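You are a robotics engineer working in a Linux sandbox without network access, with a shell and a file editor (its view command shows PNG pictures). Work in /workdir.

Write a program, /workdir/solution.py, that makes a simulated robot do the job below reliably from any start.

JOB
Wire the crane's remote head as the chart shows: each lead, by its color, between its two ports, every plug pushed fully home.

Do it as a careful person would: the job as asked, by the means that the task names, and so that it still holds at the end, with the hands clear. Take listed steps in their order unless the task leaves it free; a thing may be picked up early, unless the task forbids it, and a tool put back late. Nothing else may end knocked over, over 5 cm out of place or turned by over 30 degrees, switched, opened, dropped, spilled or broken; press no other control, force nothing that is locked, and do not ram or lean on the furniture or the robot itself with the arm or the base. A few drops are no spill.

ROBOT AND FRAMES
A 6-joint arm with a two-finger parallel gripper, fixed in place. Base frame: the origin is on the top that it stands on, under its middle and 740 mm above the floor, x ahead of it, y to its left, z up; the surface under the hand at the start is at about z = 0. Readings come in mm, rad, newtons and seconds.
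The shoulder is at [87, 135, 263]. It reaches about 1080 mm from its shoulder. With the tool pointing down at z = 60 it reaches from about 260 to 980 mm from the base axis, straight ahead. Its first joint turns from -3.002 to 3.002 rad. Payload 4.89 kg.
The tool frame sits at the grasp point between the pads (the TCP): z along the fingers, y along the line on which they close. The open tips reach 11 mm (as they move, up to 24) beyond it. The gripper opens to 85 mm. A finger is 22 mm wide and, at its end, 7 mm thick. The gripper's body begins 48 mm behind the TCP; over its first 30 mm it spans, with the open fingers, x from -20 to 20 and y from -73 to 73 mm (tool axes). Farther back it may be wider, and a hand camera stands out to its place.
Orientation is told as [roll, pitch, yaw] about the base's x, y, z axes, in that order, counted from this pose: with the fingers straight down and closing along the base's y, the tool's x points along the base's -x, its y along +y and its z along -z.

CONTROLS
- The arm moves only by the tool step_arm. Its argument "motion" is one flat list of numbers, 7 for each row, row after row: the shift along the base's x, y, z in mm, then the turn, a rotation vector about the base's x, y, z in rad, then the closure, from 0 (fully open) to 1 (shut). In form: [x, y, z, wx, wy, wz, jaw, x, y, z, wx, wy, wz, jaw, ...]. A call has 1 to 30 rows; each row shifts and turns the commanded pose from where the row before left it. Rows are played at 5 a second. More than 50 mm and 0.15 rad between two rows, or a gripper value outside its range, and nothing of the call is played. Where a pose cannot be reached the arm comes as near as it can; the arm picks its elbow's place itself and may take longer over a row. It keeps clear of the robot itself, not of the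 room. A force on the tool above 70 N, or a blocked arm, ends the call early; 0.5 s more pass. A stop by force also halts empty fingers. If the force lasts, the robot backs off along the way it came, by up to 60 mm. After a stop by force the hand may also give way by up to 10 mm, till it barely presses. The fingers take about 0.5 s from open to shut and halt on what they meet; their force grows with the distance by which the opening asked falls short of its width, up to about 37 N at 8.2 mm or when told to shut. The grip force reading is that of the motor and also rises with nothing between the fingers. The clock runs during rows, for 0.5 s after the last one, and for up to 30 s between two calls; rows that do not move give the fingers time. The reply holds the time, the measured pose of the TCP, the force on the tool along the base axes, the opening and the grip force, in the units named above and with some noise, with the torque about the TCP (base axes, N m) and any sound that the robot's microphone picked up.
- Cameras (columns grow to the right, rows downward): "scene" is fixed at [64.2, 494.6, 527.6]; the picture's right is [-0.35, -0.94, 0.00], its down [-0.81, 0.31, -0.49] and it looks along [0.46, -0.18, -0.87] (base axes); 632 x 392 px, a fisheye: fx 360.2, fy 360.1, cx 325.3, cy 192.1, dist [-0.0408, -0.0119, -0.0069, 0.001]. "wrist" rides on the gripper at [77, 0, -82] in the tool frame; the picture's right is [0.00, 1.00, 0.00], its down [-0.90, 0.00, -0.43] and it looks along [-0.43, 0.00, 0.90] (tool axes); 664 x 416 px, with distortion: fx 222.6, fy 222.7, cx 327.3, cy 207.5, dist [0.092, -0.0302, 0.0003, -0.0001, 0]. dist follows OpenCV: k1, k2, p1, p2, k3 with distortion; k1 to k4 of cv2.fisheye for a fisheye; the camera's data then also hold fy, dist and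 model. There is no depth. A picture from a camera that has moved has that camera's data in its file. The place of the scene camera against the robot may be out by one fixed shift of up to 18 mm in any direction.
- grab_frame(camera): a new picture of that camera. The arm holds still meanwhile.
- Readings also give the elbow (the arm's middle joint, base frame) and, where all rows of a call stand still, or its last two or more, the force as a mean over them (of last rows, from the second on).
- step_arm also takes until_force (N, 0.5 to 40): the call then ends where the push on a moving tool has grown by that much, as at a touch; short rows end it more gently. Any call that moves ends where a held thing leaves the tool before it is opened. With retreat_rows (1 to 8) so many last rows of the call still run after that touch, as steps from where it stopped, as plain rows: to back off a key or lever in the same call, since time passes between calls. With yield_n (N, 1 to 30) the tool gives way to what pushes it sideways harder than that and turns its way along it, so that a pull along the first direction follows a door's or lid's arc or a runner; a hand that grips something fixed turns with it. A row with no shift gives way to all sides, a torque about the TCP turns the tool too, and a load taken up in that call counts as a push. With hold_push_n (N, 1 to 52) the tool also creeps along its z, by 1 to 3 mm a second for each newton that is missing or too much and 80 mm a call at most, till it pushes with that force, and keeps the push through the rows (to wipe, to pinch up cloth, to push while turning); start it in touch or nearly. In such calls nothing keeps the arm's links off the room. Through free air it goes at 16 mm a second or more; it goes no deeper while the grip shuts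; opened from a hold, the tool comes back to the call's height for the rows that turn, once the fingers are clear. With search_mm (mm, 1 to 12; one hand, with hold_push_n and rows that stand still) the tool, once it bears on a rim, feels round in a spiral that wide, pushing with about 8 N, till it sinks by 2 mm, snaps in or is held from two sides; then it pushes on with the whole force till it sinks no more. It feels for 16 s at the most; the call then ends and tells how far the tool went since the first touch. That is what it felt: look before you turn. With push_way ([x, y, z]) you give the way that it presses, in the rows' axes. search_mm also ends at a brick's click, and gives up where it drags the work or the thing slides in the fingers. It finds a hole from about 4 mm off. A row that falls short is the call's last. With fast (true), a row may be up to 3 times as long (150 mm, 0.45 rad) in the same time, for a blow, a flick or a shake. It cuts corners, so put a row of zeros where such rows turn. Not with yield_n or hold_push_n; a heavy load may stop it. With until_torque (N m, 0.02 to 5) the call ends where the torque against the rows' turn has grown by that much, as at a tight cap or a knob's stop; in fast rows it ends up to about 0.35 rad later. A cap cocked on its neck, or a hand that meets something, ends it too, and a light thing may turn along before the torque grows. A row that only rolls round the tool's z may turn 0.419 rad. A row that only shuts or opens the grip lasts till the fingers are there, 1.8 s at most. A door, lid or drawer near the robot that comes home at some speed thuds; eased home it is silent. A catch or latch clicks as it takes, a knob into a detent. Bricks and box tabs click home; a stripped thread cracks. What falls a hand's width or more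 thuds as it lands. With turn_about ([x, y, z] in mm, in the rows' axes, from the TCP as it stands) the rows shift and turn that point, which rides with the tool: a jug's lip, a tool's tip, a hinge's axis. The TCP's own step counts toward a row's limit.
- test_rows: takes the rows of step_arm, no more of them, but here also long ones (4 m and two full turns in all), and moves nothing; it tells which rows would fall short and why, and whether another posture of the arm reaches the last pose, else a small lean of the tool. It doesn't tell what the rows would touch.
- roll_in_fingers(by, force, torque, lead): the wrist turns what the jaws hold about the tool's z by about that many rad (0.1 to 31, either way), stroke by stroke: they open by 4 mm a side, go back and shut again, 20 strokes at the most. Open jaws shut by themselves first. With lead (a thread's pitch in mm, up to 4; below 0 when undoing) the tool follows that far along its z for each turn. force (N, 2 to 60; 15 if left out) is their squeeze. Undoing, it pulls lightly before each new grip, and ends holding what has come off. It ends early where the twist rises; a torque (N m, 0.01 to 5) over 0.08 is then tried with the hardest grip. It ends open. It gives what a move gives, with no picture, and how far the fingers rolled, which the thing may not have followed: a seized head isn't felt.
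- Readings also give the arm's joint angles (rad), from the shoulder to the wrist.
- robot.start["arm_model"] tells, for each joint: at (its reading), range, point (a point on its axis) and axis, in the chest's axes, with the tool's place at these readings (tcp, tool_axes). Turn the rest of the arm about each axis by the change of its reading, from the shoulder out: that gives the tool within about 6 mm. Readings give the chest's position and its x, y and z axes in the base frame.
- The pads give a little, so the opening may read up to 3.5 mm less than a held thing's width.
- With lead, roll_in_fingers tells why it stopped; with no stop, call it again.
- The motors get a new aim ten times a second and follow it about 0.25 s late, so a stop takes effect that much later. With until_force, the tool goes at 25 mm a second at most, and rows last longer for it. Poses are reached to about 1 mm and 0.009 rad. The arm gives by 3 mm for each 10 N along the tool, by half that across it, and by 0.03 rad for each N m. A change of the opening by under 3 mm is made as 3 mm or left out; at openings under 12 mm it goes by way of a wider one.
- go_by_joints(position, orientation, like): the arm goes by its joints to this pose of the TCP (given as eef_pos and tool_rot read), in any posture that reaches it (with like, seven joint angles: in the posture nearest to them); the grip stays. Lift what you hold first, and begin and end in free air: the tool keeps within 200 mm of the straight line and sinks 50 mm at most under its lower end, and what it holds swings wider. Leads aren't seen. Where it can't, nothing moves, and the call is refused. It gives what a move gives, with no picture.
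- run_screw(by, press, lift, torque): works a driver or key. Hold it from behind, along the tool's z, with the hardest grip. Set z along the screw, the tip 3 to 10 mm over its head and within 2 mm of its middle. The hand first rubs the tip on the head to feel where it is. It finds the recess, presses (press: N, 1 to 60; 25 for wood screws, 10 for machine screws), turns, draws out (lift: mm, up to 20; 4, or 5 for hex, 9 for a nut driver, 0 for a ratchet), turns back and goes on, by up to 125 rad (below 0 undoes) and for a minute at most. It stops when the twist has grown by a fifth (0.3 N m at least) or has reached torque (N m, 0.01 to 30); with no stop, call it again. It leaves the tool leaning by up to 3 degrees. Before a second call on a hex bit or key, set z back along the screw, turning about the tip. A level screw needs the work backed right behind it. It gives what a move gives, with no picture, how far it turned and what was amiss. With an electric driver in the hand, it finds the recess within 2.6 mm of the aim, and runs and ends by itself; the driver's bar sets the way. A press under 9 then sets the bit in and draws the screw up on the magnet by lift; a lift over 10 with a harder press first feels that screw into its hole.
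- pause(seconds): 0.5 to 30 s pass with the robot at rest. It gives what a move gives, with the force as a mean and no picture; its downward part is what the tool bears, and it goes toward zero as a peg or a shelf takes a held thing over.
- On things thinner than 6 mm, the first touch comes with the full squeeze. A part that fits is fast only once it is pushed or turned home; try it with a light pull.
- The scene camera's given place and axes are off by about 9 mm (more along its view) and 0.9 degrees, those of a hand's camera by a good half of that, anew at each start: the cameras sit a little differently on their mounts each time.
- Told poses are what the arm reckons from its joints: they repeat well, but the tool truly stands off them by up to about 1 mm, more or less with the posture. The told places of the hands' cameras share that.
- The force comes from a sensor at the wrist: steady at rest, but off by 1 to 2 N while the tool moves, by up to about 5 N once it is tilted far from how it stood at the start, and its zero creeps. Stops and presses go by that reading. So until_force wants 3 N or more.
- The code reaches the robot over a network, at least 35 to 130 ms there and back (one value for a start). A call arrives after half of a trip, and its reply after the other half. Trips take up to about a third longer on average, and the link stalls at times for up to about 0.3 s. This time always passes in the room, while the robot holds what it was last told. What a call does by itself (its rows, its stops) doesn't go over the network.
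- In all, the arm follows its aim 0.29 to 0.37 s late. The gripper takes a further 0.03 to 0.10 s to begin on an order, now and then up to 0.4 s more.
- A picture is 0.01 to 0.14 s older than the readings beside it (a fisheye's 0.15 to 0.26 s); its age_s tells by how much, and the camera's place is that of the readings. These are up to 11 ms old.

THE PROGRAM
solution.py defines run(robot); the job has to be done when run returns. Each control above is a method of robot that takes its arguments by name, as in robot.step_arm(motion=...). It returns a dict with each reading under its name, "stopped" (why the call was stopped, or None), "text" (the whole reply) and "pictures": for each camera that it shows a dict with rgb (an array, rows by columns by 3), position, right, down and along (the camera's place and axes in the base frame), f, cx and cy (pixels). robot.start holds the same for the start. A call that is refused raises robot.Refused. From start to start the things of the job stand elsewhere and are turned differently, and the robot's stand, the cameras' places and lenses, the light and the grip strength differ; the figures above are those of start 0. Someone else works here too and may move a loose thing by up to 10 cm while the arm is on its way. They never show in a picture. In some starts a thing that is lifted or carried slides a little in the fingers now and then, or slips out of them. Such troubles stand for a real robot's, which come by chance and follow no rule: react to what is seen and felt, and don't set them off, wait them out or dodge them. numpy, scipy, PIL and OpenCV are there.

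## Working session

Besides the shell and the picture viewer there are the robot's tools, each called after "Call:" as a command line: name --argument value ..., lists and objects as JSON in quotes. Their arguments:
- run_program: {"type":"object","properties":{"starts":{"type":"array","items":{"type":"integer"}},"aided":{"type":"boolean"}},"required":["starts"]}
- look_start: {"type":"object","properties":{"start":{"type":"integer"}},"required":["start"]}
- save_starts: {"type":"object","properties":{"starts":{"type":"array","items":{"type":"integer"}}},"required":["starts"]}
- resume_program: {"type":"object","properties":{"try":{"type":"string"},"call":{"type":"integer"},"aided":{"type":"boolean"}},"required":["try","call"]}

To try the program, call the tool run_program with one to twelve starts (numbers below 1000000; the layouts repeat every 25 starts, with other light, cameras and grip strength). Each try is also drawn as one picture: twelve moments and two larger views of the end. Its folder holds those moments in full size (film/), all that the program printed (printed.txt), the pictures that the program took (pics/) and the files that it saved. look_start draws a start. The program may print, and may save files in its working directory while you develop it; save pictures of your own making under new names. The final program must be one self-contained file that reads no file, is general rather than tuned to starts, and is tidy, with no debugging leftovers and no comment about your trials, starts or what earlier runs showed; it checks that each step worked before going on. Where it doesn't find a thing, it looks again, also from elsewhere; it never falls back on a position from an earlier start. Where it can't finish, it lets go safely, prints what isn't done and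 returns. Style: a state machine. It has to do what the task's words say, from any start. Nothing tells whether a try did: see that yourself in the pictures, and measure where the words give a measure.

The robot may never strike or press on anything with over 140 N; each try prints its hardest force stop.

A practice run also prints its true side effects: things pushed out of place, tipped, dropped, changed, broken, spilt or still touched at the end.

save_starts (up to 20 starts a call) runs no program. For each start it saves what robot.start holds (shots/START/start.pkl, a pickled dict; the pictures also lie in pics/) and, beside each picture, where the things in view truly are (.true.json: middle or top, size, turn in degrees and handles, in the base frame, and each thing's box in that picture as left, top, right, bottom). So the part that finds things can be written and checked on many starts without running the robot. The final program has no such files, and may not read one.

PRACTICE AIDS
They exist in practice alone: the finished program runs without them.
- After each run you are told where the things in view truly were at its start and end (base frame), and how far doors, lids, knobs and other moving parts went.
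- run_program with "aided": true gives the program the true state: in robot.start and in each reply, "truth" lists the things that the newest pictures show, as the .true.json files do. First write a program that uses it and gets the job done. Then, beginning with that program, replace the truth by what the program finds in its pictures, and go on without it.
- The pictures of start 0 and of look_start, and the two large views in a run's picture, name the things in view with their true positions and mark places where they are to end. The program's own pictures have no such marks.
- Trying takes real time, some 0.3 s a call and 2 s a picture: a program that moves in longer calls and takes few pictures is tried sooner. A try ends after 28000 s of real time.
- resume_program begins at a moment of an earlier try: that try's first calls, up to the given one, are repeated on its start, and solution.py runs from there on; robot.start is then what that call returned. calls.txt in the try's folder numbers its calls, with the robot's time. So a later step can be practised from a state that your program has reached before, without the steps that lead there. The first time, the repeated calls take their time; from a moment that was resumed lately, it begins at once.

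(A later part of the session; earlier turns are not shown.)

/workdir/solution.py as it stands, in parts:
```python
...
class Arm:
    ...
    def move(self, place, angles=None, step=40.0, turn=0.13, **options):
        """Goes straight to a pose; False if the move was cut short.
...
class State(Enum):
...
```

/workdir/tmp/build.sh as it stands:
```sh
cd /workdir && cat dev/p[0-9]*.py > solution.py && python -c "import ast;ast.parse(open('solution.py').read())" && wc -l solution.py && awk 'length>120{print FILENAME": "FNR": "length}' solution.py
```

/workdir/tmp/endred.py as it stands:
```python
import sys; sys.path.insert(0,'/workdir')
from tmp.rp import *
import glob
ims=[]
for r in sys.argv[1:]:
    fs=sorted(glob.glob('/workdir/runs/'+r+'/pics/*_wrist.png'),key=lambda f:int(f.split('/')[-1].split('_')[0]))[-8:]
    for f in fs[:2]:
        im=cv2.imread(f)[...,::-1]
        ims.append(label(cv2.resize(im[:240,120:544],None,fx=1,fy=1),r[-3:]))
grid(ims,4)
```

```bash
cd /workdir && sed -n 1015,1075p solution.py; echo ......; sed -n 1175,1265p solution.py; echo ......; sed -n 1400,1460p solution.py; echo ......; sed -n 1500,1836p solution.py
```

```text
PUSH_DEPTH = 11.0  # the arm must be able to aim this far past the touch
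SQUEEZE, SQUEEZE_TRAVEL = 4.5, 8.2  # N for each mm that the fingers are asked past a thing, up to that many mm


class State(Enum):
    FIND_DEVICES = auto()
    MEASURE_PORTS = auto()
    SURVEY = auto()
    CHOOSE = auto()
    INSPECT = auto()
    FIND_CABLE = auto()
    GRASP = auto()
    TIP = auto()
    PARK = auto()
    CARRY = auto()
    INSERT = auto()
    PUT_DOWN = auto()
    PUT_BACK = auto()
    CHECK_PORT = auto()
    PRESS_HOME = auto()
    CHECK_ALL = auto()
    RECOVER = auto()
    FINISH = auto()
    END = auto()


def among(plug, others):
    return any(other.colour == plug.colour and np.linalg.norm(plug.centre - other.centre) < 12 for other in others)


class Job:
    """The state machine: each state is the method of its name, which gives the next state."""

    def __init__(self, robot):
        self.arm = Arm(robot)
        self.first_place = raised(self.arm.place, self.arm.angles, LOOKOUT_HEIGHT)
        self.rig = None
        self.seated = set()
        self.tries, self.misses = Counter(), Counter()
        self.overviews, self.surveys, self.close_ups, self.spots = [], [], [], []
        self.found = {}  # what may be plugs, by colour and number of surveys
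        self.mistaken, self.awkward = [], []  # what was no plug, and plugs that can't be plugged in as they lie
        self.snagged = set()  # leads that caught, stay twisted or are missed: taken elsewhere and lifted clear
        self.plug = self.port = None  # with no port, the plug is only moved aside
        self.seen = self.chosen = self.held = None
        self.overhead = False

    def step(self, state):
        try:
            return getattr(self, state.name.lower())()
        except (self.arm.robot.Refused, ValueError, cv2.error) as trouble:
            print(f"{state.name} failed: {trouble}")
            self.tries["troubles"] += 1
            return State.RECOVER if self.tries["troubles"] <= MOST_TROUBLES else State.END

    # ---- getting about

    @property
    def outward(self):
        return heading(self.rig.inward + np.pi)

......
        return State.SURVEY

    def is_seated(self, port, survey):
        found = refine(seated_plug(self.rig, port), [survey], (3, 3, 0, 0.05, 0))
        u, v, _ = self.rig.local(found.centre)
        return found.match > LEAST_MATCH and abs(u - port.u) < 6 and -10 < v - BODY_LENGTH / 2 < 5

    def looks_seated(self, port):
        """Looks down along the front at the port, a little from the side."""
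        return self.is_seated(port, self.survey_over(port.u + 70 * np.sign(-110 - port.u), 25, 200))

    def check_port(self):
        if self.looks_seated(self.port) or self.feels_home(self.port):
            self.seated.add(self.port)
        return State.SURVEY

    def check_all(self):
        """Looks at each port that was filled, and feels for any plug that doesn't show in it."""
        self.arm.heard.discard("pop")
        self.seated = {port for port in PORTS
                       if port in self.seated and (self.looks_seated(port) or self.feels_home(port))}
        return State.SURVEY if self.unfinished() else State.FINISH

    # ---- choosing a plug

    def open_ports(self, colour):
        return [port for port in PORTS if port.colour == colour and port not in self.seated]

    def anchors(self, colour):
        return [seated_plug(self.rig, port).centre for port in self.seated if port.colour == colour]

    def unfinished(self):
        return [colour for colour in ORDER if self.open_ports(colour) and self.tries[colour] < MOST_TRIES]

    def loose_plugs(self, colour, least=LEAST_MATCH):
        """The lead's plugs that lie on the table, the one nearest to the row first."""
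        key = colour, len(self.surveys)
        if key not in self.found:
            self.found[key] = find_plugs(colour, self.surveys, self.rig)
        plugs = [plug for plug in self.found[key] if plug.match > least and not among(plug, self.mistaken)
                 and all(SEATED_BLUR < np.linalg.norm(plug.centre - anchor) < LEAD_SPAN
                         for anchor in self.anchors(colour))]
        return sorted(plugs[:len(self.open_ports(colour))], key=lambda plug: self.rig.local(plug.centre)[1])

    def mates(self, plug):
        """The plug at the lead's other end, if it is loose and seen."""
        return [other for other in self.loose_plugs(plug.colour) if not among(other, [plug])]

    def in_way_of(self, colour):
        """The loose plugs of other leads that lie in this lead's bend, or where its loop will come to lie."""
        return [plug for other in self.unfinished() if other != colour for plug in self.loose_plugs(other)
                if in_loop(self.rig, colour, plug.centre) or in_bight(self.loose_plugs(colour), plug.centre)]

    def survey(self):
        if "pop" in self.arm.heard:
            return State.CHECK_ALL
        if not self.unfinished():
            return State.PRESS_HOME
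        u = self.rig.local(self.arm.place)[0]
        self.surveys = [self.survey_over(*spot) for spot in (MAIN_SPOTS if u < -110 else MAIN_SPOTS[::-1])]
        self.found, self.spots, self.awkward = {}, list(MORE_SPOTS), []
        return State.CHOOSE

    def search(self, colour):
        """Looks from more and more places, until the lead's loose plugs are found; gives those not awkward."""
        ports = self.open_ports(colour)
        self.spots.sort(key=lambda spot: -abs(spot[0] - ports[0].u))
        while len(self.loose_plugs(colour, SURE_MATCH)) < len(ports) and self.spots:
            self.surveys.append(self.survey_over(*self.spots.pop()))
        return [plug for plug in self.loose_plugs(colour) if not among(plug, self.awkward)]

    def choose(self):
        """Picks the next plug. A lead once begun is finished, as two half-plugged leads wind round each other."""
        begun = [colour for colour in self.unfinished() if self.anchors(colour)]
        colours = sorted(begun or self.unfinished(), key=lambda colour: len(self.in_way_of(colour)))
        self.port, self.overhead = None, False
        for colour in colours:
            plugs = self.search(colour)
            if begun and colour in self.snagged:
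                self.snagged.remove(colour)
                self.plug = self.likely_stretch(colour)
                return State.FIND_CABLE
            if plugs and self.in_way_of(colour) and self.tries["clearing", colour] < MOST_CLEARINGS:
                self.tries["clearing", colour] += 1
                return self.clear_away(self.in_way_of(colour)[0])
            if plugs:
                return self.aim_for_port(*self.first_end(plugs))
        return self.stir(colours)

    def clear_away(self, plug):
        """Sets out to park the whole lead of a plug that is in the way, or else to move it a little."""
......
    def look_again(self):
        """Corrects the grasp by a picture from just over the plug; False if the plug isn't as it was."""
        grasp, survey = self.chosen, Survey(self.arm.look(), self.rig)
        if survey.loses(self.seen) > 0.4:
            return True
        seen, reverse = (refine(replace(self.seen, yaw=self.seen.yaw + half), [survey], (2, 2, 0, 0.05, 0))
                         for half in (0, np.pi))
        if seen.match < max(LEAST_MATCH, reverse.match - 0.03) or np.linalg.norm(seen.centre - self.seen.centre) > 5:
            self.tries["doubts"] += 1
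            return self.tries["doubts"] % 3 == 0
        if not seen.on_side:
            self.plug = refine(grasp.plug, self.close_ups + [survey], (2, 2, 0, 0.05, 0))
            self.chosen = replace(grasp, plug=self.plug, yaw=grasp.yaw + wrap(self.plug.yaw - grasp.plug.yaw))
        return True

    def grasp(self):
        arm, grasp = self.arm, self.chosen
        by_cable = isinstance(self.plug, Stretch)
        arm.closure = 1 - grasp.opening / FULL_OPENING
        self.tries[self.plug.colour] += 1
        self.misses[grasp.kind] += 1
        if not (self.travel(grasp.place + 60 * UP, grasp.angles)
                and arm.move(grasp.place + 25 * UP, step=15, until_force=6) and (by_cable or self.look_again())):
            return self.back_off()
        grasp = self.chosen
        arm.move(grasp.place + 14 * UP, grasp.angles)
        if not arm.move(grasp.place, step=3, until_force=6):
            arm.shift(1.5 * UP)
        arm.set_opening(0)
        self.held = grasp.hold(arm.place, arm.axes)
        if arm.opening < 3 and not by_cable:
            return self.back_off()
        width, height = self.plug.section
        if self.overhead and not self.port and arm.opening > height - 2:
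            return State.PARK
        if width > height and height - 1 < arm.opening < (width + height) / 2:
            return State.TIP
        if self.port and arm.place[2] < grasp.place[2] + 4 and self.holds():
            return State.CARRY
        return State.PUT_DOWN

    def back_off(self):
        """Leaves a grasp that came to nothing; a lead that is missed time and again is taken at another place."""
        colour = self.plug.colour
        self.tries["missed", colour] += 1
        if self.tries["missed", colour] % 3 == 0:
            self.snagged ^= {colour}
        return self.let_go()

    def holds(self):
        """Whether the fingers hold the plug as it must go in; a round nose goes in at any roll."""
        width = self.plug.section[0]
        return width - 1.5 < self.arm.opening < width + (6.5 if self.plug.colour == "red" else 1.5)

    def held_centre(self):
        return self.arm.place + self.arm.axes @ self.held.offset

    # ---- laying down

    def resting_place(self, spot, angles):
        """Where the hand sets what it holds on the table at a spot."""
......
    def laying_angles(self, yaw, roll):
        """The hand's angles for laying the plug down, turned toward yaw as far as the wrist allows."""
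        middle = self.arm.free_yaw(self.arm.place)
        return np.clip(yaw, middle - WRIST_RANGE, middle + WRIST_RANGE), self.held.lean, roll

    def lay(self, spot, angles, height):
        """Carries what the fingers hold at a height over the table, and sets it on a spot.

        A cable is drawn slowly and lightly, as it may be held close to its seated plug.
        """
        arm, colour = self.arm, self.plug.colour
        step, pull = (1.5, LIGHT_PULL) if isinstance(self.plug, Stretch) and self.anchors(colour) else (10, MOST_PULL)
        self.tries["laid", colour] += 1
        arm.closure = 1.0
        arm.shift(max(0, height + 25 - arm.place[2]) * UP + 3 * self.outward, step=6)
        start = arm.aim
        if not self.travel(self.resting_place(spot, angles) + height * UP, angles, step=step, until_force=pull):
            back = start - arm.aim
            arm.shift(back * SLACK / max(np.linalg.norm(back), SLACK))
        arm.move(self.resting_place(self.held_centre(), arm.angles), step=4, until_force=6)

    def put_down(self):
        """Lays what the fingers hold on a clear spot; the plug of a begun lead is turned toward its port."""
        arm, by_cable = self.arm, isinstance(self.plug, Stretch)
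        if not self.port:
            self.misses[self.chosen.kind] -= 1
        if arm.opening > 3 or by_cable:
            yaw = arm.angles[0]
            if self.anchors(self.plug.colour) and not by_cable:
                yaw += np.clip(self.held.yaw + self.swing() - yaw, -0.8, 0.8)
            angles = self.laying_angles(yaw, self.held.roll)
            self.lay(self.clear_spot(angles), angles, 18 if arm.place[2] < 45 else 55)
        return self.let_go()

    def put_back(self):
        """Lays a plug where it was taken from, as its lead has slack for that."""
        if self.arm.opening > 3:
            self.lay(self.plug.centre, (self.held.yaw, self.held.lean, self.held.roll), 40)
        return self.let_go()

    def drawn_out(self, angles, bend):
        """A clear spot for the held plug, a little to one side and so far from its mate that the lead lies open."""
        anchor = self.anchors(self.plug.colour)[0] * [1, 1, 0]
        area = np.stack(np.meshgrid(*[np.arange(-36, 37, 3)] * 2, [3]), -1).reshape(-1, 3)
        turns = np.radians(np.arange(-40, 41, 10))

        def spot(turn):
            return anchor + DRAWN_SPAN * heading(self.rig.inward + np.pi + turn - bend * np.radians(10))

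        return spot(min(turns, key=lambda turn: covered(spot(turn) + area, self.surveys).sum() + 40 * abs(turn)
                        + self.strain(self.resting_place(spot(turn), angles), angles)))

    def draw_taut(self):
        """Straightens a begun lead by a light pull away from its seated plug."""
        arm, held, anchor = self.arm, self.held, self.anchors(self.plug.colour)[0]
        yaw = held.yaw + self.swing() + self.loop_side() * np.pi

        def pose(turn, span):
            place = anchor + span * heading(self.rig.inward + np.pi + turn) + 50 * UP
            return place, self.laying_angles(yaw + turn, held.roll)

        turn = min(np.radians(np.arange(-50, 51, 10)), key=lambda turn: self.strain(*pose(turn, LEAD_SPAN))
                   + 40 * abs(turn) + 100 * abs(self.laying_angles(yaw + turn, 0.0)[0] - yaw - turn))
        arm.shift(55 * UP, step=6)
        if self.travel(*pose(turn, DRAWN_SPAN), step=10, until_force=MOST_PULL):
            arm.move(*pose(turn, LEAD_SPAN), step=1.5, until_force=LIGHT_PULL)
            arm.move(*pose(turn, DRAWN_SPAN), step=15)

    def tip(self):
        """Rolls a plug that lay on its side onto a face.

        A lead that stands up in an arch rolls its plug back. So a begun one is drawn out, straightened if need be
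        and bent to either side in turn, and a loose one is soon laid out anew, by either end in turn.
        """
        side, colour = self.loop_side(), self.plug.colour
        count = self.tries["tips", colour, side]
        self.tries["tips", colour, side] += 1
        bend = (side or 1) * (-1) ** count
        way = -bend * (-1) ** (count // 2 * abs(side)) * np.sign(np.cos(self.held.yaw - self.plug.yaw))
        if side and count % 3 == 1:
            self.draw_taut()
        elif not side and count % 4:
            if not self.lay_out(way * TIPPING_ROLL, (60, 75)):
                return State.PUT_BACK
            if count % 4 == 2:
                self.snagged.add(colour)
            return self.slide_off()
        yaw = self.held.yaw + (self.swing() + side * np.pi - bend * np.pi / 4) * abs(side)
        for turn, roll in product((0.0, -0.6 * side or 0.6), (way * TIPPING_ROLL, -way * TIPPING_ROLL)):
            angles = self.laying_angles(yaw + turn, roll)
            spot = self.drawn_out(angles, bend) if side else self.clear_spot(angles)
            if not self.strain(self.resting_place(spot, angles), angles):
                self.misses[self.chosen.kind] -= 1
                self.lay(spot, angles, 55)
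                return self.slide_off()
        return State.PUT_DOWN

    def slide_off(self):
        """Lets go of a tipped plug, drawing the slanted fingers back along themselves."""
        self.arm.set_opening(self.arm.opening + 8)
        self.arm.shift(35 * self.arm.axes[:, 2], step=5)
        return self.let_go()

    def let_go(self):
        self.arm.set_opening(self.chosen.opening)
        self.rise()
        return State.SURVEY

    # ---- lifting a lead clear

    def lane(self, end, angles, yaw):
        """Where to dangle a lead so as to pay it out along yaw toward end, and what speaks against that place."""
        wanted = np.r_[end[:2], HANGING_HEIGHT] - LANE_LENGTH * heading(yaw)
        area = np.stack(np.meshgrid(*[np.arange(-80, 81, 4)] * 2, [3 - HANGING_HEIGHT]), -1).reshape(-1, 3)
        place = within_reach(wanted, angles)
        return place, 4 * np.linalg.norm(place - wanted) + 0.2 * covered(place + area, self.surveys).sum()

    def way_overhead(self, end, angles, yaw, bulge=0.0):
        """Poses that lift the whole lead clear of the others and pay it out along yaw toward end."""
        u, v, _ = self.rig.local(self.arm.aim)
        top, hanging = self.rig.point(u, max(v, 160), HANGING_HEIGHT), self.lane(end, angles, yaw)[0]
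        return [(within_reach(top, self.arm.angles), self.arm.angles), (hanging, angles),
                (within_reach((hanging + end) / 2 + 50 * UP + bulge * self.outward, angles), angles)]

    def draw_along(self, way):
        """Carries the plug through the poses; False if it slips out or its lead snags."""
        self.snagged.discard(self.plug.colour)
        for pose in way:
            arrived = self.travel(*pose, step=20, until_force=MOST_PULL)
            if self.arm.opening < min(self.plug.section) - 2:
                return False
            if not arrived:
                self.snagged.add(self.plug.colour)
                return False
        return True

    def parking_pose(self, spot, yaw, roll):
        """The hand's pose that lays the held plug on a spot, pointing along yaw."""
        angles = (self.arm.yaw_near(yaw + self.held.yaw - self.plug.yaw, spot), self.held.lean, roll)
        return self.resting_place(spot, angles), angles

    def parking_drawback(self, spot, yaw, roll):
        place, angles = self.parking_pose(spot, yaw, roll)
        hanging, drawback = self.lane(place, angles, yaw)
        strip = np.stack(np.meshgrid(np.arange(-200, 45, 4), np.arange(-36, 37, 4), [3]), -1).reshape(-1, 3)
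        u, v, _ = self.rig.local(np.array([spot, hanging])).T
        home = np.mean([port.u for port in self.open_ports(self.plug.colour)])
        return (drawback + 0.5 * covered(spot + strip @ turned(yaw).T, self.surveys).sum()
                + self.strain(place, angles) + 15 * abs(angles[0] - self.arm.angles[0])
                + 500 * (abs(angles[0] - self.arm.free_yaw(spot)) > WRIST_RANGE - 0.5)
                + np.sum(3 * np.maximum(0, abs(v - 310) - 25) + 0.3 * abs(u - home)))

    def lay_out(self, roll, slants):
        """Lifts the held lead clear and lays it beyond where the loops will lie; False if it slips out or snags.

        The plug comes to point away from the row by one of the slants, in degrees.
        """
        arm, rig = self.arm, self.rig
        options = [(rig.point(u, v), rig.inward + way * np.radians(slant)) for u, v, way, slant
                   in product(range(-450, 151, 50), (270, 310, 350), (-1, 1), slants)]
        spot, yaw = min(options, key=lambda option: self.parking_drawback(*option, roll))
        place, angles = self.parking_pose(spot, yaw, roll)
        self.misses[self.chosen.kind] -= 1
        arm.shift((CARRY_HEIGHT - self.plug.centre[2]) * UP, step=15)
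        if not self.draw_along(self.way_overhead(place, angles, yaw, 110) + [(place + 25 * UP, angles)]):
            return False
        arm.move(place, step=4, until_force=6)
        return True

    def park(self):
        """Takes the held lead out of the others' way and lays it along the row."""
        return self.let_go() if self.lay_out(self.held.roll, (75, 90, 105)) else State.PUT_BACK

    # ---- plugging in

    def holding_pose(self, hold, gap, height=PORT_HEIGHT):
        """The hand's pose that brings a plug, held so, before its port, gap short of home."""
        centre = seated_plug(self.rig, self.port, gap).centre + (height - PORT_HEIGHT) * UP
        angles = (hold.yaw + self.swing(), hold.lean, hold.roll)
        return centre - turned(*angles) @ hold.offset, angles

    def gap(self):
        """How far the held plug is from home."""
        return self.rig.local(self.held_centre())[1] - BODY_LENGTH / 2

    def carry(self):
        arm, colour = self.arm, self.plug.colour
        arm.shift((CARRY_HEIGHT - self.plug.centre[2]) * UP, step=15)
        way = [self.holding_pose(self.held, 70, CARRY_HEIGHT),
               self.holding_pose(self.held, NOSES[colour][0] + 14, PORT_HEIGHT + 14)]
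        if self.overhead:
            yaw = min(self.rig.inward + np.radians(np.arange(-60, 61, 10)),
                      key=lambda yaw: 60 * abs(yaw - self.rig.inward) + self.lane(*way[0], yaw)[1])
            way = self.way_overhead(*way[0], yaw) + way
        if not self.draw_along(way):
            return State.PUT_BACK
        return State.INSERT if self.holds() and not self.needs_regrasp() else State.PUT_DOWN

    def needs_regrasp(self):
        """A broad plug that was taken aslant would wedge, so it is laid before its port and taken anew."""
        return self.plug.colour == "white" and self.chosen.roll != 0 and self.tries["laid", "white"] < MOST_REGRASPS

    def at_rim(self):
        return self.gap() > NOSES[self.port.colour][0] - 2.8

    def nudge(self, rest):
        """Goes a short step toward the port; gives the push, counted from the force at rest."""
        self.arm.play([np.r_[-2.5 * self.outward, 0, 0, 0], np.zeros(6), np.zeros(6)])
        return (self.arm.force - rest) @ self.outward

    @property
    def snapped(self):
        return "snap" in self.arm.heard

    def grip_to_push(self):
        excess = self.arm.reading["grip_force"] - BROAD_GRIP
        if self.plug.colour == "white" and excess > 0:
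            self.arm.set_opening(self.plug.section[0] - SQUEEZE_TRAVEL + excess / SQUEEZE)

    def push_home(self, rest):
        """Pushes on in short steps till the plug has snapped in and is home, or is stopped before."""
        for _ in range(14):
            before = self.gap()
            push = self.nudge(rest)
            on_rim = before - self.gap() < 0.55 and self.at_rim()
            if push > 19 or push > 9 and (self.snapped or on_rim) or self.gap() < -3:
                break

    def press(self, rows, force, **options):
        """Plays rows under a steady push toward the port."""
        arm = self.arm
        arm.play(rows, hold_push_n=force, push_way=(-self.outward).tolist(), **options)
        arm.aim, arm.aim_axes, arm.angles = arm.place, arm.axes, arm.measured_angles()

    def rock(self):
        """Rocks a wedged plug up and down about its tip, pushing all the while."""
        self.arm.set_opening(0)
        for way in (1, -1, -1, 1) * 3:
            if self.snapped or self.gap() < -7:
                break
            tip = self.held_centre() - (BODY_LENGTH / 2 + NOSES[self.port.colour][0]) * self.outward
            rows = [np.r_[0, 0, 0, way * np.radians(2) * heading(self.rig.angle)]] * 4
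            self.press(rows, 18, turn_about=(tip - self.arm.place).tolist())
        if self.snapped:
            self.press(np.zeros((3, 6)), 15)

    def insert(self):
        """Pushes the plug in; feels round for the hole if it meets the rim, and rocks it if it wedges."""
        arm, gap = self.arm, NOSES[self.port.colour][0] + 4
        arm.move(*self.holding_pose(self.held, gap), step=10)
        arm.shift(seated_plug(self.rig, self.port, gap).centre - self.held_centre())
        self.grip_to_push()
        arm.heard.discard("snap")
        rest = arm.force
        self.push_home(rest)
        if not self.snapped and self.at_rim():
            arm.move(arm.place + self.outward)
            self.press(np.zeros((3, 6)), 10, search_mm=5)
            if not self.snapped:
                self.push_home(rest)
        if not self.snapped and not self.at_rim():
            self.rock()
        if not self.snapped:
            arm.move(arm.place + 25 * self.outward, step=6)
            return State.PUT_DOWN
        self.misses[self.chosen.kind] -= 1
        self.release(rest)
        return State.CHECK_PORT

    def release(self, rest):
        """Eases the push on a seated plug, opens the fingers and lifts the hand."""
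        arm = self.arm
        arm.shift(self.outward * max(0.0, (arm.force - rest) @ self.outward - 3) / GIVE)
        arm.set_opening(arm.opening + 14)
        self.rise()

    def pushing_grasp(self, port):
        """Where the hand pushes a seated plug from, leaning as little as the arm's reach allows; None if it can't.

        The broad plug is pushed by its shoulders, with the fingers astride its cable, and the others in a grip.
        """
        plug = seated_plug(self.rig, port)
        back, play = ((BODY_LENGTH + FINGER_WIDTH) / 2 + 5, 5.0) if port.colour == "white" else (4.0, 0.0)
        for lean in np.radians([0, 10, 20]):
            grasp = Grasp(plug, self.arm.yaw_near(plug.yaw, plug.centre), lean, 0.0, back, 3.0, plug.section[0] + 14)
            if self.arm.reaches((grasp.place + 50 * UP, grasp.angles), (grasp.place, grasp.angles),
                                (grasp.place - (play + PUSH_DEPTH) * self.outward, grasp.angles)):
                return grasp
        return None

    def feels_home(self, port):
        """Pushes the port's plug to a firm stop; where the fingers can't get there, it looks."""
        arm, grasp, broad = self.arm, self.pushing_grasp(port), port.colour == "white"
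        if grasp:
            arm.closure = 1 - grasp.opening / FULL_OPENING
        if not (grasp and self.travel(grasp.place + 50 * UP, grasp.angles)
                and arm.move(grasp.place, step=8, until_force=5)):
            self.rise()
            return self.looks_seated(port)
        rest = arm.force
        arm.set_opening(ASTRIDE_OPENING if broad else 0)
        firm = (broad or arm.opening > grasp.plug.section[0] - 2.5) and any(self.nudge(rest) > 17 for _ in range(8))
        self.release(rest)
        return firm

    def press_home(self):
        """Pushes each seated plug once more, as the work on the others may have drawn it back a little."""
        self.seated = {port for port in PORTS if port in self.seated and self.feels_home(port)}
        return State.CHECK_ALL

    # ---- ending

    def recover(self):
        """After a state has failed: sets down what the fingers hold and takes the job up again."""
        arm = self.arm
        arm.aim, arm.aim_axes, arm.angles = arm.place, arm.axes, arm.measured_angles()
        if arm.reading["grip_force"] > 10 and self.held:
            arm.move(self.resting_place(self.held_centre(), arm.angles), step=4, until_force=6)
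            self.let_go()
        if self.tries["troubles"] >= MOST_TROUBLES:
            return State.FINISH
        return State.SURVEY if self.surveys else State.FIND_DEVICES

    def finish(self):
        self.arm.set_opening(FULL_OPENING)
        if self.rig:
            u, v, z = self.rig.local(self.arm.place)
            self.arm.move(self.rig.point(u, max(v, 180), max(z, 220)), (self.arm.angles[0], 0.0))
        return State.END


def run(robot):
    job, state = Job(robot), State.FIND_DEVICES
    while state is not State.END:
        state = job.step(state)
    missing = [f"{port.colour} plug in {port}" for port in PORTS if port not in job.seated]
    print("Not done: " + ", ".join(missing) if missing else "All eight plugs are home.")
```

```bash
cd /workdir && python - <<'E'
import glob
def rep(old,new):
    hits=[f for f in glob.glob('dev/p*.py') if old in open(f).read()]
    assert len(hits)==1,(old,hits)
    s=open(hits[0]).read(); assert s.count(old)==1
    open(hits[0],'w').write(s.replace(old,new))
rep('''            if self.arm.opening < min(self.plug.section) - 2:
                return False
            if not arrived:
''','''            if self.arm.opening < min(self.plug.section) - 2:
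                print(f"The {self.plug.colour} plug has slipped out of the fingers.")
                return False
            if not arrived:
                print(f"The {self.plug.colour} lead has snagged.")
''')
rep('''        if not self.snapped:
            arm.move(arm.place + 25 * self.outward, step=6)
''','''        if not self.snapped:
            print(f"The {self.plug.colour} plug didn't go into {self.port}.")
            arm.move(arm.place + 25 * self.outward, step=6)
''')
rep('''        if "pop" in self.arm.heard:
            return State.CHECK_ALL
''','''        if "pop" in self.arm.heard:
            print("A plug has come out of its port.")
            return State.CHECK_ALL
''')
E
sh tmp/build.sh; python tmp/unused.py; diff old/sol_092.py solution.py; python -m py_compile solution.py && cp solution.py old/sol_094.py
```

```text
1840 solution.py
1229a1230
>             print("A plug has come out of its port.")
1629a1631
>                 print(f"The {self.plug.colour} plug has slipped out of the fingers.")
1631a1634
>                 print(f"The {self.plug.colour} lead has snagged.")
1762a1766
>             print(f"The {self.plug.colour} plug didn't go into {self.port}.")
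```

Call:
run_program --starts '[675,678,679,681,683,685,686,688,690,693,695,697]'

```text
start 675: the program ran to its end; ended at 653 s after 464 calls; force stops 0; side effects: none; picture: runs/094_start675/film.png
truly, at the start (base frame, mm): red lead middle [781.0, 295.0, 3.0]; red plug middle [678.0, 345.0, 7.0], turned 77.0 degrees; red plug middle [666.0, 295.0, 7.0], turned 77.0 degrees; green lead middle [726.0, 425.0, 3.0]; green plug middle [598.0, 457.0, 7.0], turned 88.0 degrees; green plug middle [596.0, 405.0, 7.0], turned 88.0 degrees; blue lead middle [379.0, 549.0, 3.0]; blue plug middle [500.0, 499.0, 7.0], turned -124.0 degrees; blue plug middle [471.0, 456.0, 7.0], turned -124.0 degrees; white lead middle [336.0, 317.0, 3.0]; white plug middle [447.0, 347.0, 7.0], turned -89.0 degrees; white plug middle [449.0, 295.0, 7.0], turned -89.0 degrees
truly, at the end (base frame, mm): red lead middle [752.0, 350.0, 22.0]; red plug middle [700.0, 241.0, 40.0], turned -180.0 degrees; red plug middle [805.0, 241.0, 40.0], turned -180.0 degrees; green lead middle [564.0, 362.0, 20.0]; green plug middle [485.0, 239.0, 40.0], turned 180.0 degrees; green plug middle [640.0, 239.0, 40.0], turned -180.0 degrees; blue lead middle [502.0, 362.0, 21.0]; blue plug middle [580.0, 239.0, 40.0], turned -180.0 degrees; blue plug middle [425.0, 240.0, 40.0], turned -180.0 degrees; white lead middle [308.0, 349.0, 21.0]; white plug middle [365.0, 241.0, 40.0], turned -180.0 degrees; white plug middle [250.0, 242.0, 40.0], turned 180.0 degrees
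All eight plugs are home.

start 678: the program ran to its end; ended at 845 s after 550 calls; force stops 0; side effects: none; picture: runs/094_start678/film.png
truly, at the start (base frame, mm): red lead middle [758.0, -333.0, 3.0]; red plug middle [711.0, -228.0, 7.0], turned 37.0 degrees; red plug middle [669.0, -259.0, 7.0], turned 37.0 degrees; green lead middle [620.0, -215.0, 3.0]; green plug middle [559.0, -164.0, 7.0], turned 15.0 degrees; green plug middle [509.0, -177.0, 7.0], turned 15.0 degrees; blue lead middle [462.0, 38.0, 3.0]; blue plug middle [587.0, -2.0, 7.0], turned -119.0 degrees; blue plug middle [562.0, -47.0, 7.0], turned -119.0 degrees; white lead middle [552.0, -58.0, 3.0]; white plug middle [657.0, -97.0, 7.0], turned -157.0 degrees; white plug middle [609.0, -117.0, 7.0], turned -157.0 degrees; wiring chart middle [336.0, -418.0, 183.0], turned 136.0 degrees
truly, at the end (base frame, mm): red lead middle [743.0, -320.0, 22.0]; red plug middle [630.0, -360.0, 40.0], turned 135.0 degrees; red plug middle [704.0, -434.0, 40.0], turned 136.0 degrees; green lead middle [584.0, -163.0, 19.0]; green plug middle [477.0, -209.0, 40.0], turned 135.0 degrees; green plug middle [586.0, -318.0, 40.0], turned 135.0 degrees; blue lead middle [567.0, -146.0, 24.0]; blue plug middle [434.0, -166.0, 40.0], turned 135.0 degrees; blue plug middle [544.0, -276.0, 40.0], turned 135.0 degrees; white lead middle [394.0, 6.0, 23.0]; white plug middle [393.0, -123.0, 40.0], turned 135.0 degrees; white plug middle [312.0, -41.0, 40.0], turned 135.0 degrees
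The green plug didn't go into controller PAN.
All eight plugs are home.

start 679: the program ran to its end; ended at 745 s after 495 calls; force stops 0; side effects: none; picture: runs/094_start679/film.png
truly, at the start (base frame, mm): red lead middle [827.0, 310.0, 3.0]; red plug middle [735.0, 379.0, 7.0], turned 66.0 degrees; red plug middle [714.0, 331.0, 7.0], turned 66.0 degrees; green lead middle [711.0, 384.0, 3.0]; green plug middle [582.0, 410.0, 7.0], turned 90.0 degrees; green plug middle [582.0, 358.0, 7.0], turned 90.0 degrees; blue lead middle [261.0, 356.0, 3.0]; blue plug middle [389.0, 387.0, 7.0], turned -88.0 degrees; blue plug middle [391.0, 335.0, 7.0], turned -88.0 degrees; white lead middle [400.0, 334.0, 3.0]; white plug middle [514.0, 350.0, 7.0], turned -95.0 degrees; white plug middle [509.0, 298.0, 7.0], turned -95.0 degrees; wiring chart middle [541.0, -20.0, 183.0], turned 180.0 degrees
truly, at the end (base frame, mm): red lead middle [752.0, 350.0, 22.0]; red plug middle [700.0, 242.0, 40.0], turned 180.0 degrees; red plug middle [805.0, 242.0, 40.0], turned 180.0 degrees; green lead middle [565.0, 362.0, 20.0]; green plug middle [485.0, 240.0, 40.0], turned 180.0 degrees; green plug middle [640.0, 240.0, 40.0], turned -180.0 degrees; blue lead middle [504.0, 362.0, 19.0]; blue plug middle [580.0, 240.0, 40.0], turned -180.0 degrees; blue plug middle [425.0, 240.0, 40.0], turned -180.0 degrees; white lead middle [308.0, 349.0, 22.0]; white plug middle [365.0, 242.0, 40.0], turned -180.0 degrees; white plug middle [250.0, 242.0, 40.0], turned -180.0 degrees
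All eight plugs are home.

start 681: the program ran to its end; ended at 805 s after 545 calls; force stops 0; side effects: none; picture: runs/094_start681/film.png
truly, at the start (base frame, mm): red lead middle [823.0, -366.0, 3.0]; red plug middle [720.0, -315.0, 7.0], turned 77.0 degrees; red plug middle [708.0, -365.0, 7.0], turned 77.0 degrees; green lead middle [603.0, -272.0, 3.0]; green plug middle [565.0, -152.0, 7.0], turned 20.0 degrees; green plug middle [516.0, -170.0, 7.0], turned 20.0 degrees; blue lead middle [547.0, 113.0, 3.0]; blue plug middle [612.0, -1.0, 7.0], turned -162.0 degrees; blue plug middle [563.0, -17.0, 7.0], turned -162.0 degrees; white lead middle [411.0, 11.0, 3.0]; white plug middle [507.0, -53.0, 7.0], turned -137.0 degrees; white plug middle [469.0, -88.0, 7.0], turned -137.0 degrees; wiring chart middle [319.0, -416.0, 183.0], turned 135.0 degrees
truly, at the end (base frame, mm): red lead middle [744.0, -320.0, 22.0]; red plug middle [705.0, -434.0, 40.0], turned 135.0 degrees; green lead middle [610.0, -188.0, 21.0]; green plug middle [587.0, -319.0, 40.0], turned 135.0 degrees; green plug middle [477.0, -209.0, 40.0], turned 135.0 degrees; blue lead middle [576.0, -134.0, 21.0]; blue plug middle [544.0, -276.0, 40.0], turned 135.0 degrees; blue plug middle [435.0, -167.0, 40.0], turned 135.0 degrees; white lead middle [429.0, -6.0, 22.0]; white plug middle [394.0, -123.0, 40.0], turned 135.0 degrees; white plug middle [312.0, -42.0, 40.0], turned 135.0 degrees
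The green plug didn't go into controller PAN.
All eight plugs are home.

start 683: the program ran to its end; ended at 753 s after 474 calls; force stops 0; side effects: none; picture: runs/094_start683/film.png
truly, at the start (base frame, mm): red lead middle [385.0, -827.0, 3.0]; red plug middle [364.0, -714.0, 7.0], turned 23.0 degrees; red plug middle [317.0, -734.0, 7.0], turned 23.0 degrees; green lead middle [275.0, -685.0, 5.0]; green plug middle [340.0, -577.0, 7.0], turned -28.0 degrees; green plug middle [294.0, -553.0, 7.0], turned -28.0 degrees; blue lead middle [405.0, -417.0, 4.0]; blue plug middle [499.0, -508.0, 7.0], turned -145.0 degrees; blue plug middle [457.0, -538.0, 7.0], turned -146.0 degrees; white lead middle [356.0, -378.0, 4.0]; white plug middle [345.0, -492.0, 7.0], turned 163.0 degrees; white plug middle [296.0, -475.0, 7.0], turned 161.0 degrees; wiring chart middle [-23.0, -585.0, 183.0], turned 90.0 degrees
truly, at the end (base frame, mm): red lead middle [350.0, -802.0, 22.0]; red plug middle [241.0, -750.0, 40.0], turned 90.0 degrees; green lead middle [362.0, -608.0, 20.0]; green plug middle [239.0, -535.0, 40.0], turned 90.0 degrees; green plug middle [239.0, -690.0, 40.0], turned 90.0 degrees; blue lead middle [362.0, -551.0, 21.0]; blue plug middle [239.0, -630.0, 40.0], turned 90.0 degrees; blue plug middle [239.0, -475.0, 40.0], turned 90.0 degrees; white lead middle [348.0, -358.0, 20.0]; white plug middle [241.0, -415.0, 40.0], turned 90.0 degrees; white plug middle [241.0, -300.0, 40.0], turned 90.0 degrees
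All eight plugs are home.

start 685: the program ran to its end; ended at 927 s after 575 calls; force stops 0; side effects: none; picture: runs/094_start685/film.png
truly, at the start (base frame, mm): red lead middle [293.0, -830.0, 3.0]; red plug middle [363.0, -744.0, 7.0], turned -33.0 degrees; red plug middle [320.0, -716.0, 7.0], turned -33.0 degrees; green lead middle [350.0, -709.0, 7.0]; green plug middle [334.0, -639.0, 7.0], turned -28.0 degrees; green plug middle [288.0, -614.0, 7.0], turned -28.0 degrees; blue lead middle [449.0, -298.0, 3.0]; blue plug middle [450.0, -429.0, 7.0], turned 169.0 degrees; blue plug middle [399.0, -419.0, 7.0], turned 169.0 degrees; white lead middle [389.0, -459.0, 3.0]; white plug middle [359.0, -570.0, 6.0], turned 152.0 degrees; white plug middle [313.0, -546.0, 6.0], turned 152.0 degrees; wiring chart middle [-16.0, -544.0, 183.0], turned 88.0 degrees
truly, at the end (base frame, mm): red lead middle [349.0, -793.0, 23.0]; red plug middle [241.0, -750.0, 40.0], turned 90.0 degrees; red plug middle [241.0, -855.0, 40.0], turned 90.0 degrees; green lead middle [352.0, -586.0, 24.0]; green plug middle [239.0, -535.0, 40.0], turned 90.0 degrees; green plug middle [239.0, -690.0, 40.0], turned 90.0 degrees; blue lead middle [362.0, -551.0, 25.0]; blue plug middle [239.0, -475.0, 40.0], turned -90.0 degrees; blue plug middle [240.0, -630.0, 40.0], turned -90.0 degrees; white lead middle [349.0, -357.0, 22.0]; white plug middle [241.0, -415.0, 40.0], turned 90.0 degrees; white plug middle [241.0, -300.0, 40.0], turned 90.0 degrees
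The green plug didn't go into controller PAN.
All eight plugs are home.

start 686: the program ran to its end; ended at 836 s after 533 calls; force stops 0; side effects: none; picture: runs/094_start686/film.png
truly, at the start (base frame, mm): red lead middle [325.0, -862.0, 4.0]; red plug middle [331.0, -746.0, 7.0], turned 9.0 degrees; red plug middle [281.0, -756.0, 7.0], turned 8.0 degrees; green lead middle [327.0, -759.0, 3.0]; green plug middle [365.0, -633.0, 7.0], turned -5.0 degrees; green plug middle [313.0, -628.0, 7.0], turned -5.0 degrees; blue lead middle [384.0, -282.0, 3.0]; blue plug middle [431.0, -405.0, 7.0], turned -171.0 degrees; blue plug middle [380.0, -414.0, 7.0], turned -171.0 degrees; white lead middle [381.0, -473.0, 3.0]; white plug middle [441.0, -573.0, 7.0], turned 174.0 degrees; white plug middle [389.0, -568.0, 7.0], turned 174.0 degrees
truly, at the end (base frame, mm): red lead middle [350.0, -802.0, 22.0]; red plug middle [241.0, -750.0, 40.0], turned 90.0 degrees; red plug middle [241.0, -855.0, 40.0], turned 90.0 degrees; green lead middle [361.0, -618.0, 19.0]; green plug middle [239.0, -535.0, 40.0], turned 90.0 degrees; green plug middle [239.0, -690.0, 40.0], turned 90.0 degrees; blue lead middle [362.0, -551.0, 25.0]; blue plug middle [239.0, -475.0, 40.0], turned -90.0 degrees; blue plug middle [239.0, -630.0, 40.0], turned -90.0 degrees; white lead middle [341.0, -332.0, 22.0]; white plug middle [241.0, -415.0, 40.0], turned 89.0 degrees; white plug middle [241.0, -300.0, 40.0], turned 90.0 degrees
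All eight plugs are home.

start 688: the program ran to its end; ended at 760 s after 498 calls; force stops 0; side effects: none; picture: runs/094_start688/film.png
truly, at the start (base frame, mm): green lead middle [520.0, -769.0, 3.0]; blue lead middle [393.0, -356.0, 4.0]; blue plug middle [362.0, -477.0, 7.0], turned 150.0 degrees; white lead middle [433.0, -450.0, 5.0]
truly, at the end (base frame, mm): red lead middle [350.0, -802.0, 22.0]; green lead middle [362.0, -613.0, 21.0]; green plug middle [239.0, -535.0, 40.0], turned 90.0 degrees; green plug middle [239.0, -690.0, 40.0], turned 90.0 degrees; blue lead middle [361.0, -552.0, 20.0]; blue plug middle [239.0, -630.0, 40.0], turned 90.0 degrees; blue plug middle [239.0, -475.0, 40.0], turned 90.0 degrees; white lead middle [348.0, -358.0, 20.0]; white plug middle [241.0, -415.0, 40.0], turned 90.0 degrees; white plug middle [241.0, -300.0, 40.0], turned 90.0 degrees
All eight plugs are home.

start 690: the program ran to its end; ended at 923 s after 590 calls; force stops 0; side effects: none; picture: runs/094_start690/film.png
truly, at the start (base frame, mm): red lead middle [303.0, -865.0, 3.0]; red plug middle [379.0, -778.0, 6.0], turned -28.0 degrees; red plug middle [333.0, -754.0, 6.0], turned -28.0 degrees; green lead middle [433.0, -835.0, 3.0]; green plug middle [456.0, -706.0, 7.0], turned 1.0 degrees; green plug middle [404.0, -707.0, 7.0], turned 1.0 degrees; blue lead middle [283.0, -381.0, 4.0]; blue plug middle [353.0, -484.0, 7.0], turned -146.0 degrees; blue plug middle [310.0, -513.0, 7.0], turned -146.0 degrees; white lead middle [305.0, -495.0, 3.0]; white plug middle [336.0, -606.0, 6.0], turned -178.0 degrees; white plug middle [284.0, -608.0, 6.0], turned -178.0 degrees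; wiring chart middle [-19.0, -570.0, 183.0], turned 90.0 degrees
truly, at the end (base frame, mm): red lead middle [350.0, -803.0, 22.0]; red plug middle [241.0, -750.0, 40.0], turned 90.0 degrees; red plug middle [241.0, -855.0, 40.0], turned 90.0 degrees; green lead middle [362.0, -614.0, 20.0]; green plug middle [239.0, -535.0, 40.0], turned 90.0 degrees; green plug middle [239.0, -690.0, 40.0], turned 90.0 degrees; blue lead middle [360.0, -538.0, 25.0]; blue plug middle [239.0, -475.0, 40.0], turned -90.0 degrees; blue plug middle [240.0, -630.0, 40.0], turned -90.0 degrees; white lead middle [349.0, -357.0, 22.0]; white plug middle [241.0, -415.0, 40.0], turned 90.0 degrees; white plug middle [241.0, -300.0, 40.0], turned 90.0 degrees
All eight plugs are home.

start 693: the program ran to its end; ended at 778 s after 495 calls; force stops 0; side effects: none; picture: runs/094_start693/film.png
truly, at the start (base frame, mm): red lead middle [787.0, -411.0, 3.0]; red plug middle [708.0, -327.0, 7.0], turned 56.0 degrees; red plug middle [679.0, -370.0, 7.0], turned 56.0 degrees; green lead middle [846.0, -283.0, 3.0]; green plug middle [784.0, -167.0, 7.0], turned 39.0 degrees; green plug middle [744.0, -200.0, 7.0], turned 39.0 degrees; blue lead middle [668.0, 53.0, 3.0]; blue plug middle [722.0, -67.0, 7.0], turned -167.0 degrees; blue plug middle [672.0, -79.0, 7.0], turned -167.0 degrees; white lead middle [508.0, -57.0, 3.0]; white plug middle [616.0, -96.0, 7.0], turned -123.0 degrees; white plug middle [588.0, -140.0, 7.0], turned -123.0 degrees
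truly, at the end (base frame, mm): red lead middle [745.0, -321.0, 22.0]; red plug middle [630.0, -360.0, 40.0], turned 135.0 degrees; red plug middle [704.0, -434.0, 40.0], turned 135.0 degrees; green lead middle [620.0, -179.0, 20.0]; green plug middle [477.0, -209.0, 40.0], turned 135.0 degrees; green plug middle [587.0, -319.0, 40.0], turned 135.0 degrees; blue lead middle [576.0, -134.0, 21.0]; blue plug middle [544.0, -276.0, 40.0], turned 135.0 degrees; blue plug middle [435.0, -167.0, 40.0], turned 135.0 degrees; white lead middle [429.0, -6.0, 22.0]; white plug middle [394.0, -123.0, 40.0], turned 135.0 degrees; white plug middle [312.0, -41.0, 40.0], turned 135.0 degrees
All eight plugs are home.

start 695: the program ran to its end; ended at 796 s after 518 calls; force stops 0; side effects: none; picture: runs/094_start695/film.png
truly, at the start (base frame, mm): red lead middle [682.0, 269.0, 5.0]; red plug middle [587.0, 322.0, 7.0], turned 65.0 degrees; red plug middle [565.0, 275.0, 7.0], turned 65.0 degrees; green lead middle [816.0, 358.0, 3.0]; green plug middle [704.0, 427.0, 7.0], turned 70.0 degrees; green plug middle [686.0, 379.0, 7.0], turned 70.0 degrees; blue lead middle [330.0, 379.0, 4.0]; blue plug middle [444.0, 436.0, 7.0], turned -83.0 degrees; blue plug middle [465.0, 387.0, 7.0], turned -79.0 degrees; white lead middle [372.0, 352.0, 3.0]; white plug middle [486.0, 333.0, 7.0], turned -113.0 degrees; white plug middle [465.0, 285.0, 7.0], turned -113.0 degrees
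truly, at the end (base frame, mm): red lead middle [741.0, 348.0, 23.0]; red plug middle [700.0, 241.0, 40.0], turned -180.0 degrees; red plug middle [805.0, 241.0, 40.0], turned -180.0 degrees; green lead middle [564.0, 362.0, 24.0]; green plug middle [640.0, 239.0, 40.0], turned 0.0 degrees; green plug middle [485.0, 239.0, 40.0], turned 0.0 degrees; blue lead middle [502.0, 362.0, 22.0]; blue plug middle [580.0, 239.0, 40.0], turned -180.0 degrees; blue plug middle [425.0, 239.0, 40.0], turned 180.0 degrees; white lead middle [307.0, 349.0, 22.0]; white plug middle [365.0, 241.0, 40.0], turned -180.0 degrees; white plug middle [250.0, 241.0, 40.0], turned 180.0 degrees
All eight plugs are home.

start 697: the program ran to its end; ended at 2182 s after 1229 calls; force stops 0; side effects: none; picture: runs/094_start697/film.png
truly, at the start (base frame, mm): red lead middle [364.0, -764.0, 3.0]; red plug middle [344.0, -647.0, 7.0], turned 36.0 degrees; red plug middle [302.0, -678.0, 7.0], turned 36.0 degrees; green lead middle [421.0, -855.0, 3.0]; green plug middle [467.0, -732.0, 7.0], turned -9.0 degrees; green plug middle [415.0, -723.0, 7.0], turned -9.0 degrees; blue lead middle [401.0, -347.0, 4.0]; blue plug middle [404.0, -478.0, 7.0], turned 170.0 degrees; blue plug middle [353.0, -469.0, 7.0], turned 168.0 degrees; white lead middle [367.0, -459.0, 3.0]; white plug middle [384.0, -572.0, 7.0], turned 175.0 degrees; white plug middle [332.0, -568.0, 7.0], turned 175.0 degrees; wiring chart middle [-18.0, -586.0, 183.0], turned 89.0 degrees
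truly, at the end (base frame, mm): red lead middle [347.0, -820.0, 22.0]; green lead middle [347.0, -583.0, 25.0]; green plug middle [239.0, -535.0, 40.0], turned 90.0 degrees; green plug middle [239.0, -690.0, 40.0], turned 90.0 degrees; blue lead middle [318.0, -534.0, 37.0]; blue plug middle [240.0, -475.0, 40.0], turned -90.0 degrees; blue plug middle [239.0, -630.0, 40.0], turned -90.0 degrees; white lead middle [349.0, -357.0, 22.0]; white plug middle [242.0, -415.0, 40.0], turned 90.0 degrees; white plug middle [241.0, -300.0, 40.0], turned 90.0 degrees
The green plug didn't go into head PAN.
The green plug didn't go into head PAN.
The blue lead has snagged.
The blue plug didn't go into head TILT.
The blue plug didn't go into head TILT.
All eight plugs are home.
```

```bash
cd /workdir && python tmp/endred.py 094_start681 094_start683 094_start688 094_start697
```

```text
(no output)
```

View /workdir/tmp/g.png

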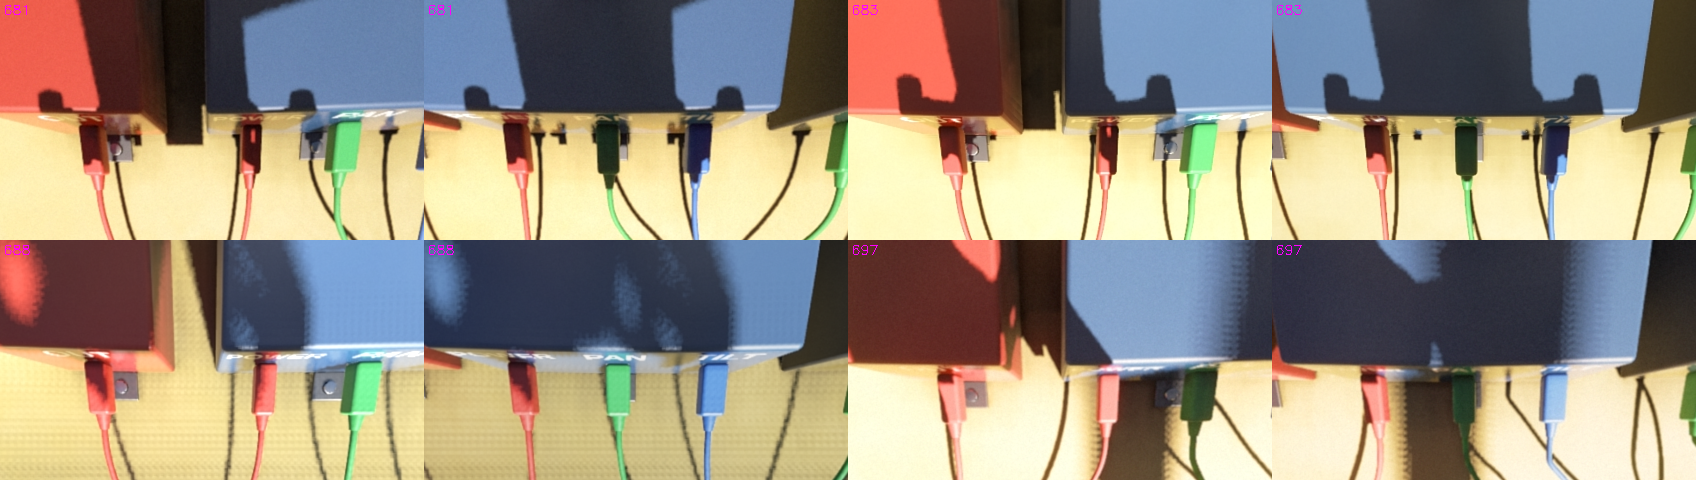

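View /workdir/runs/094_start697/film.png

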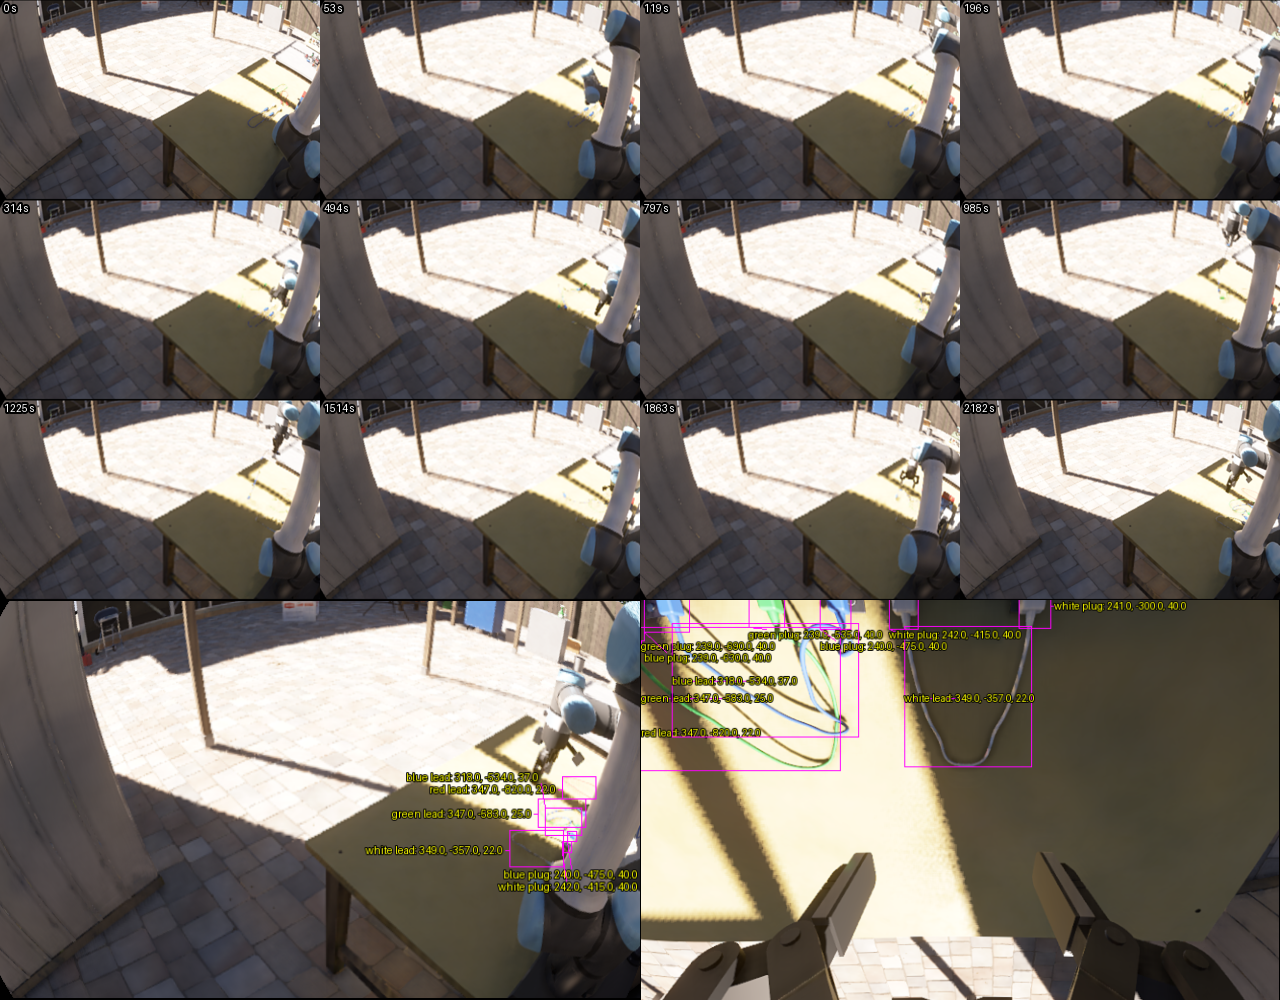

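```bash
cd /workdir && cmp solution.py runs/094_start697/solution.py && echo same && grep -nE "open\(|pickle|imwrite|truth|np\.load|np\.save" solution.py; sed -n 1,25p solution.py
```

```text
same
"""Wires the crane's remote head: four leads, eight plugs, each pushed home in its port.

Lengths are in mm and angles in rad. The rig frame has its origin on the table under the middle
of the controller's front, u along the row of devices toward the battery, v out of the fronts.
"""
from collections import Counter
from dataclasses import dataclass, replace
from enum import Enum, auto
from functools import cache
from itertools import product

import cv2
import numpy as np
from scipy.ndimage import distance_transform_edt
from scipy.optimize import least_squares
from scipy.spatial.transform import Rotation

UP = np.array([0.0, 0.0, 1.0])
TOOL_DOWN = np.diag([-1.0, 1.0, -1.0])
FULL_OPENING = 85.0
SHOULDER = np.array([60.0, 0.0, 263.0])
UPPER_ARM, FOREARM, WRIST_OFFSET = 425.0, 392.0, 134.0
CAMERA_PLACE = np.array([77.0, 0.0, -82.0])
CAMERA_AXES = np.array([[0.0, -0.9026, -0.4305], [1.0, 0.0, 0.0], [0.0, -0.4305, 0.9026]])
```

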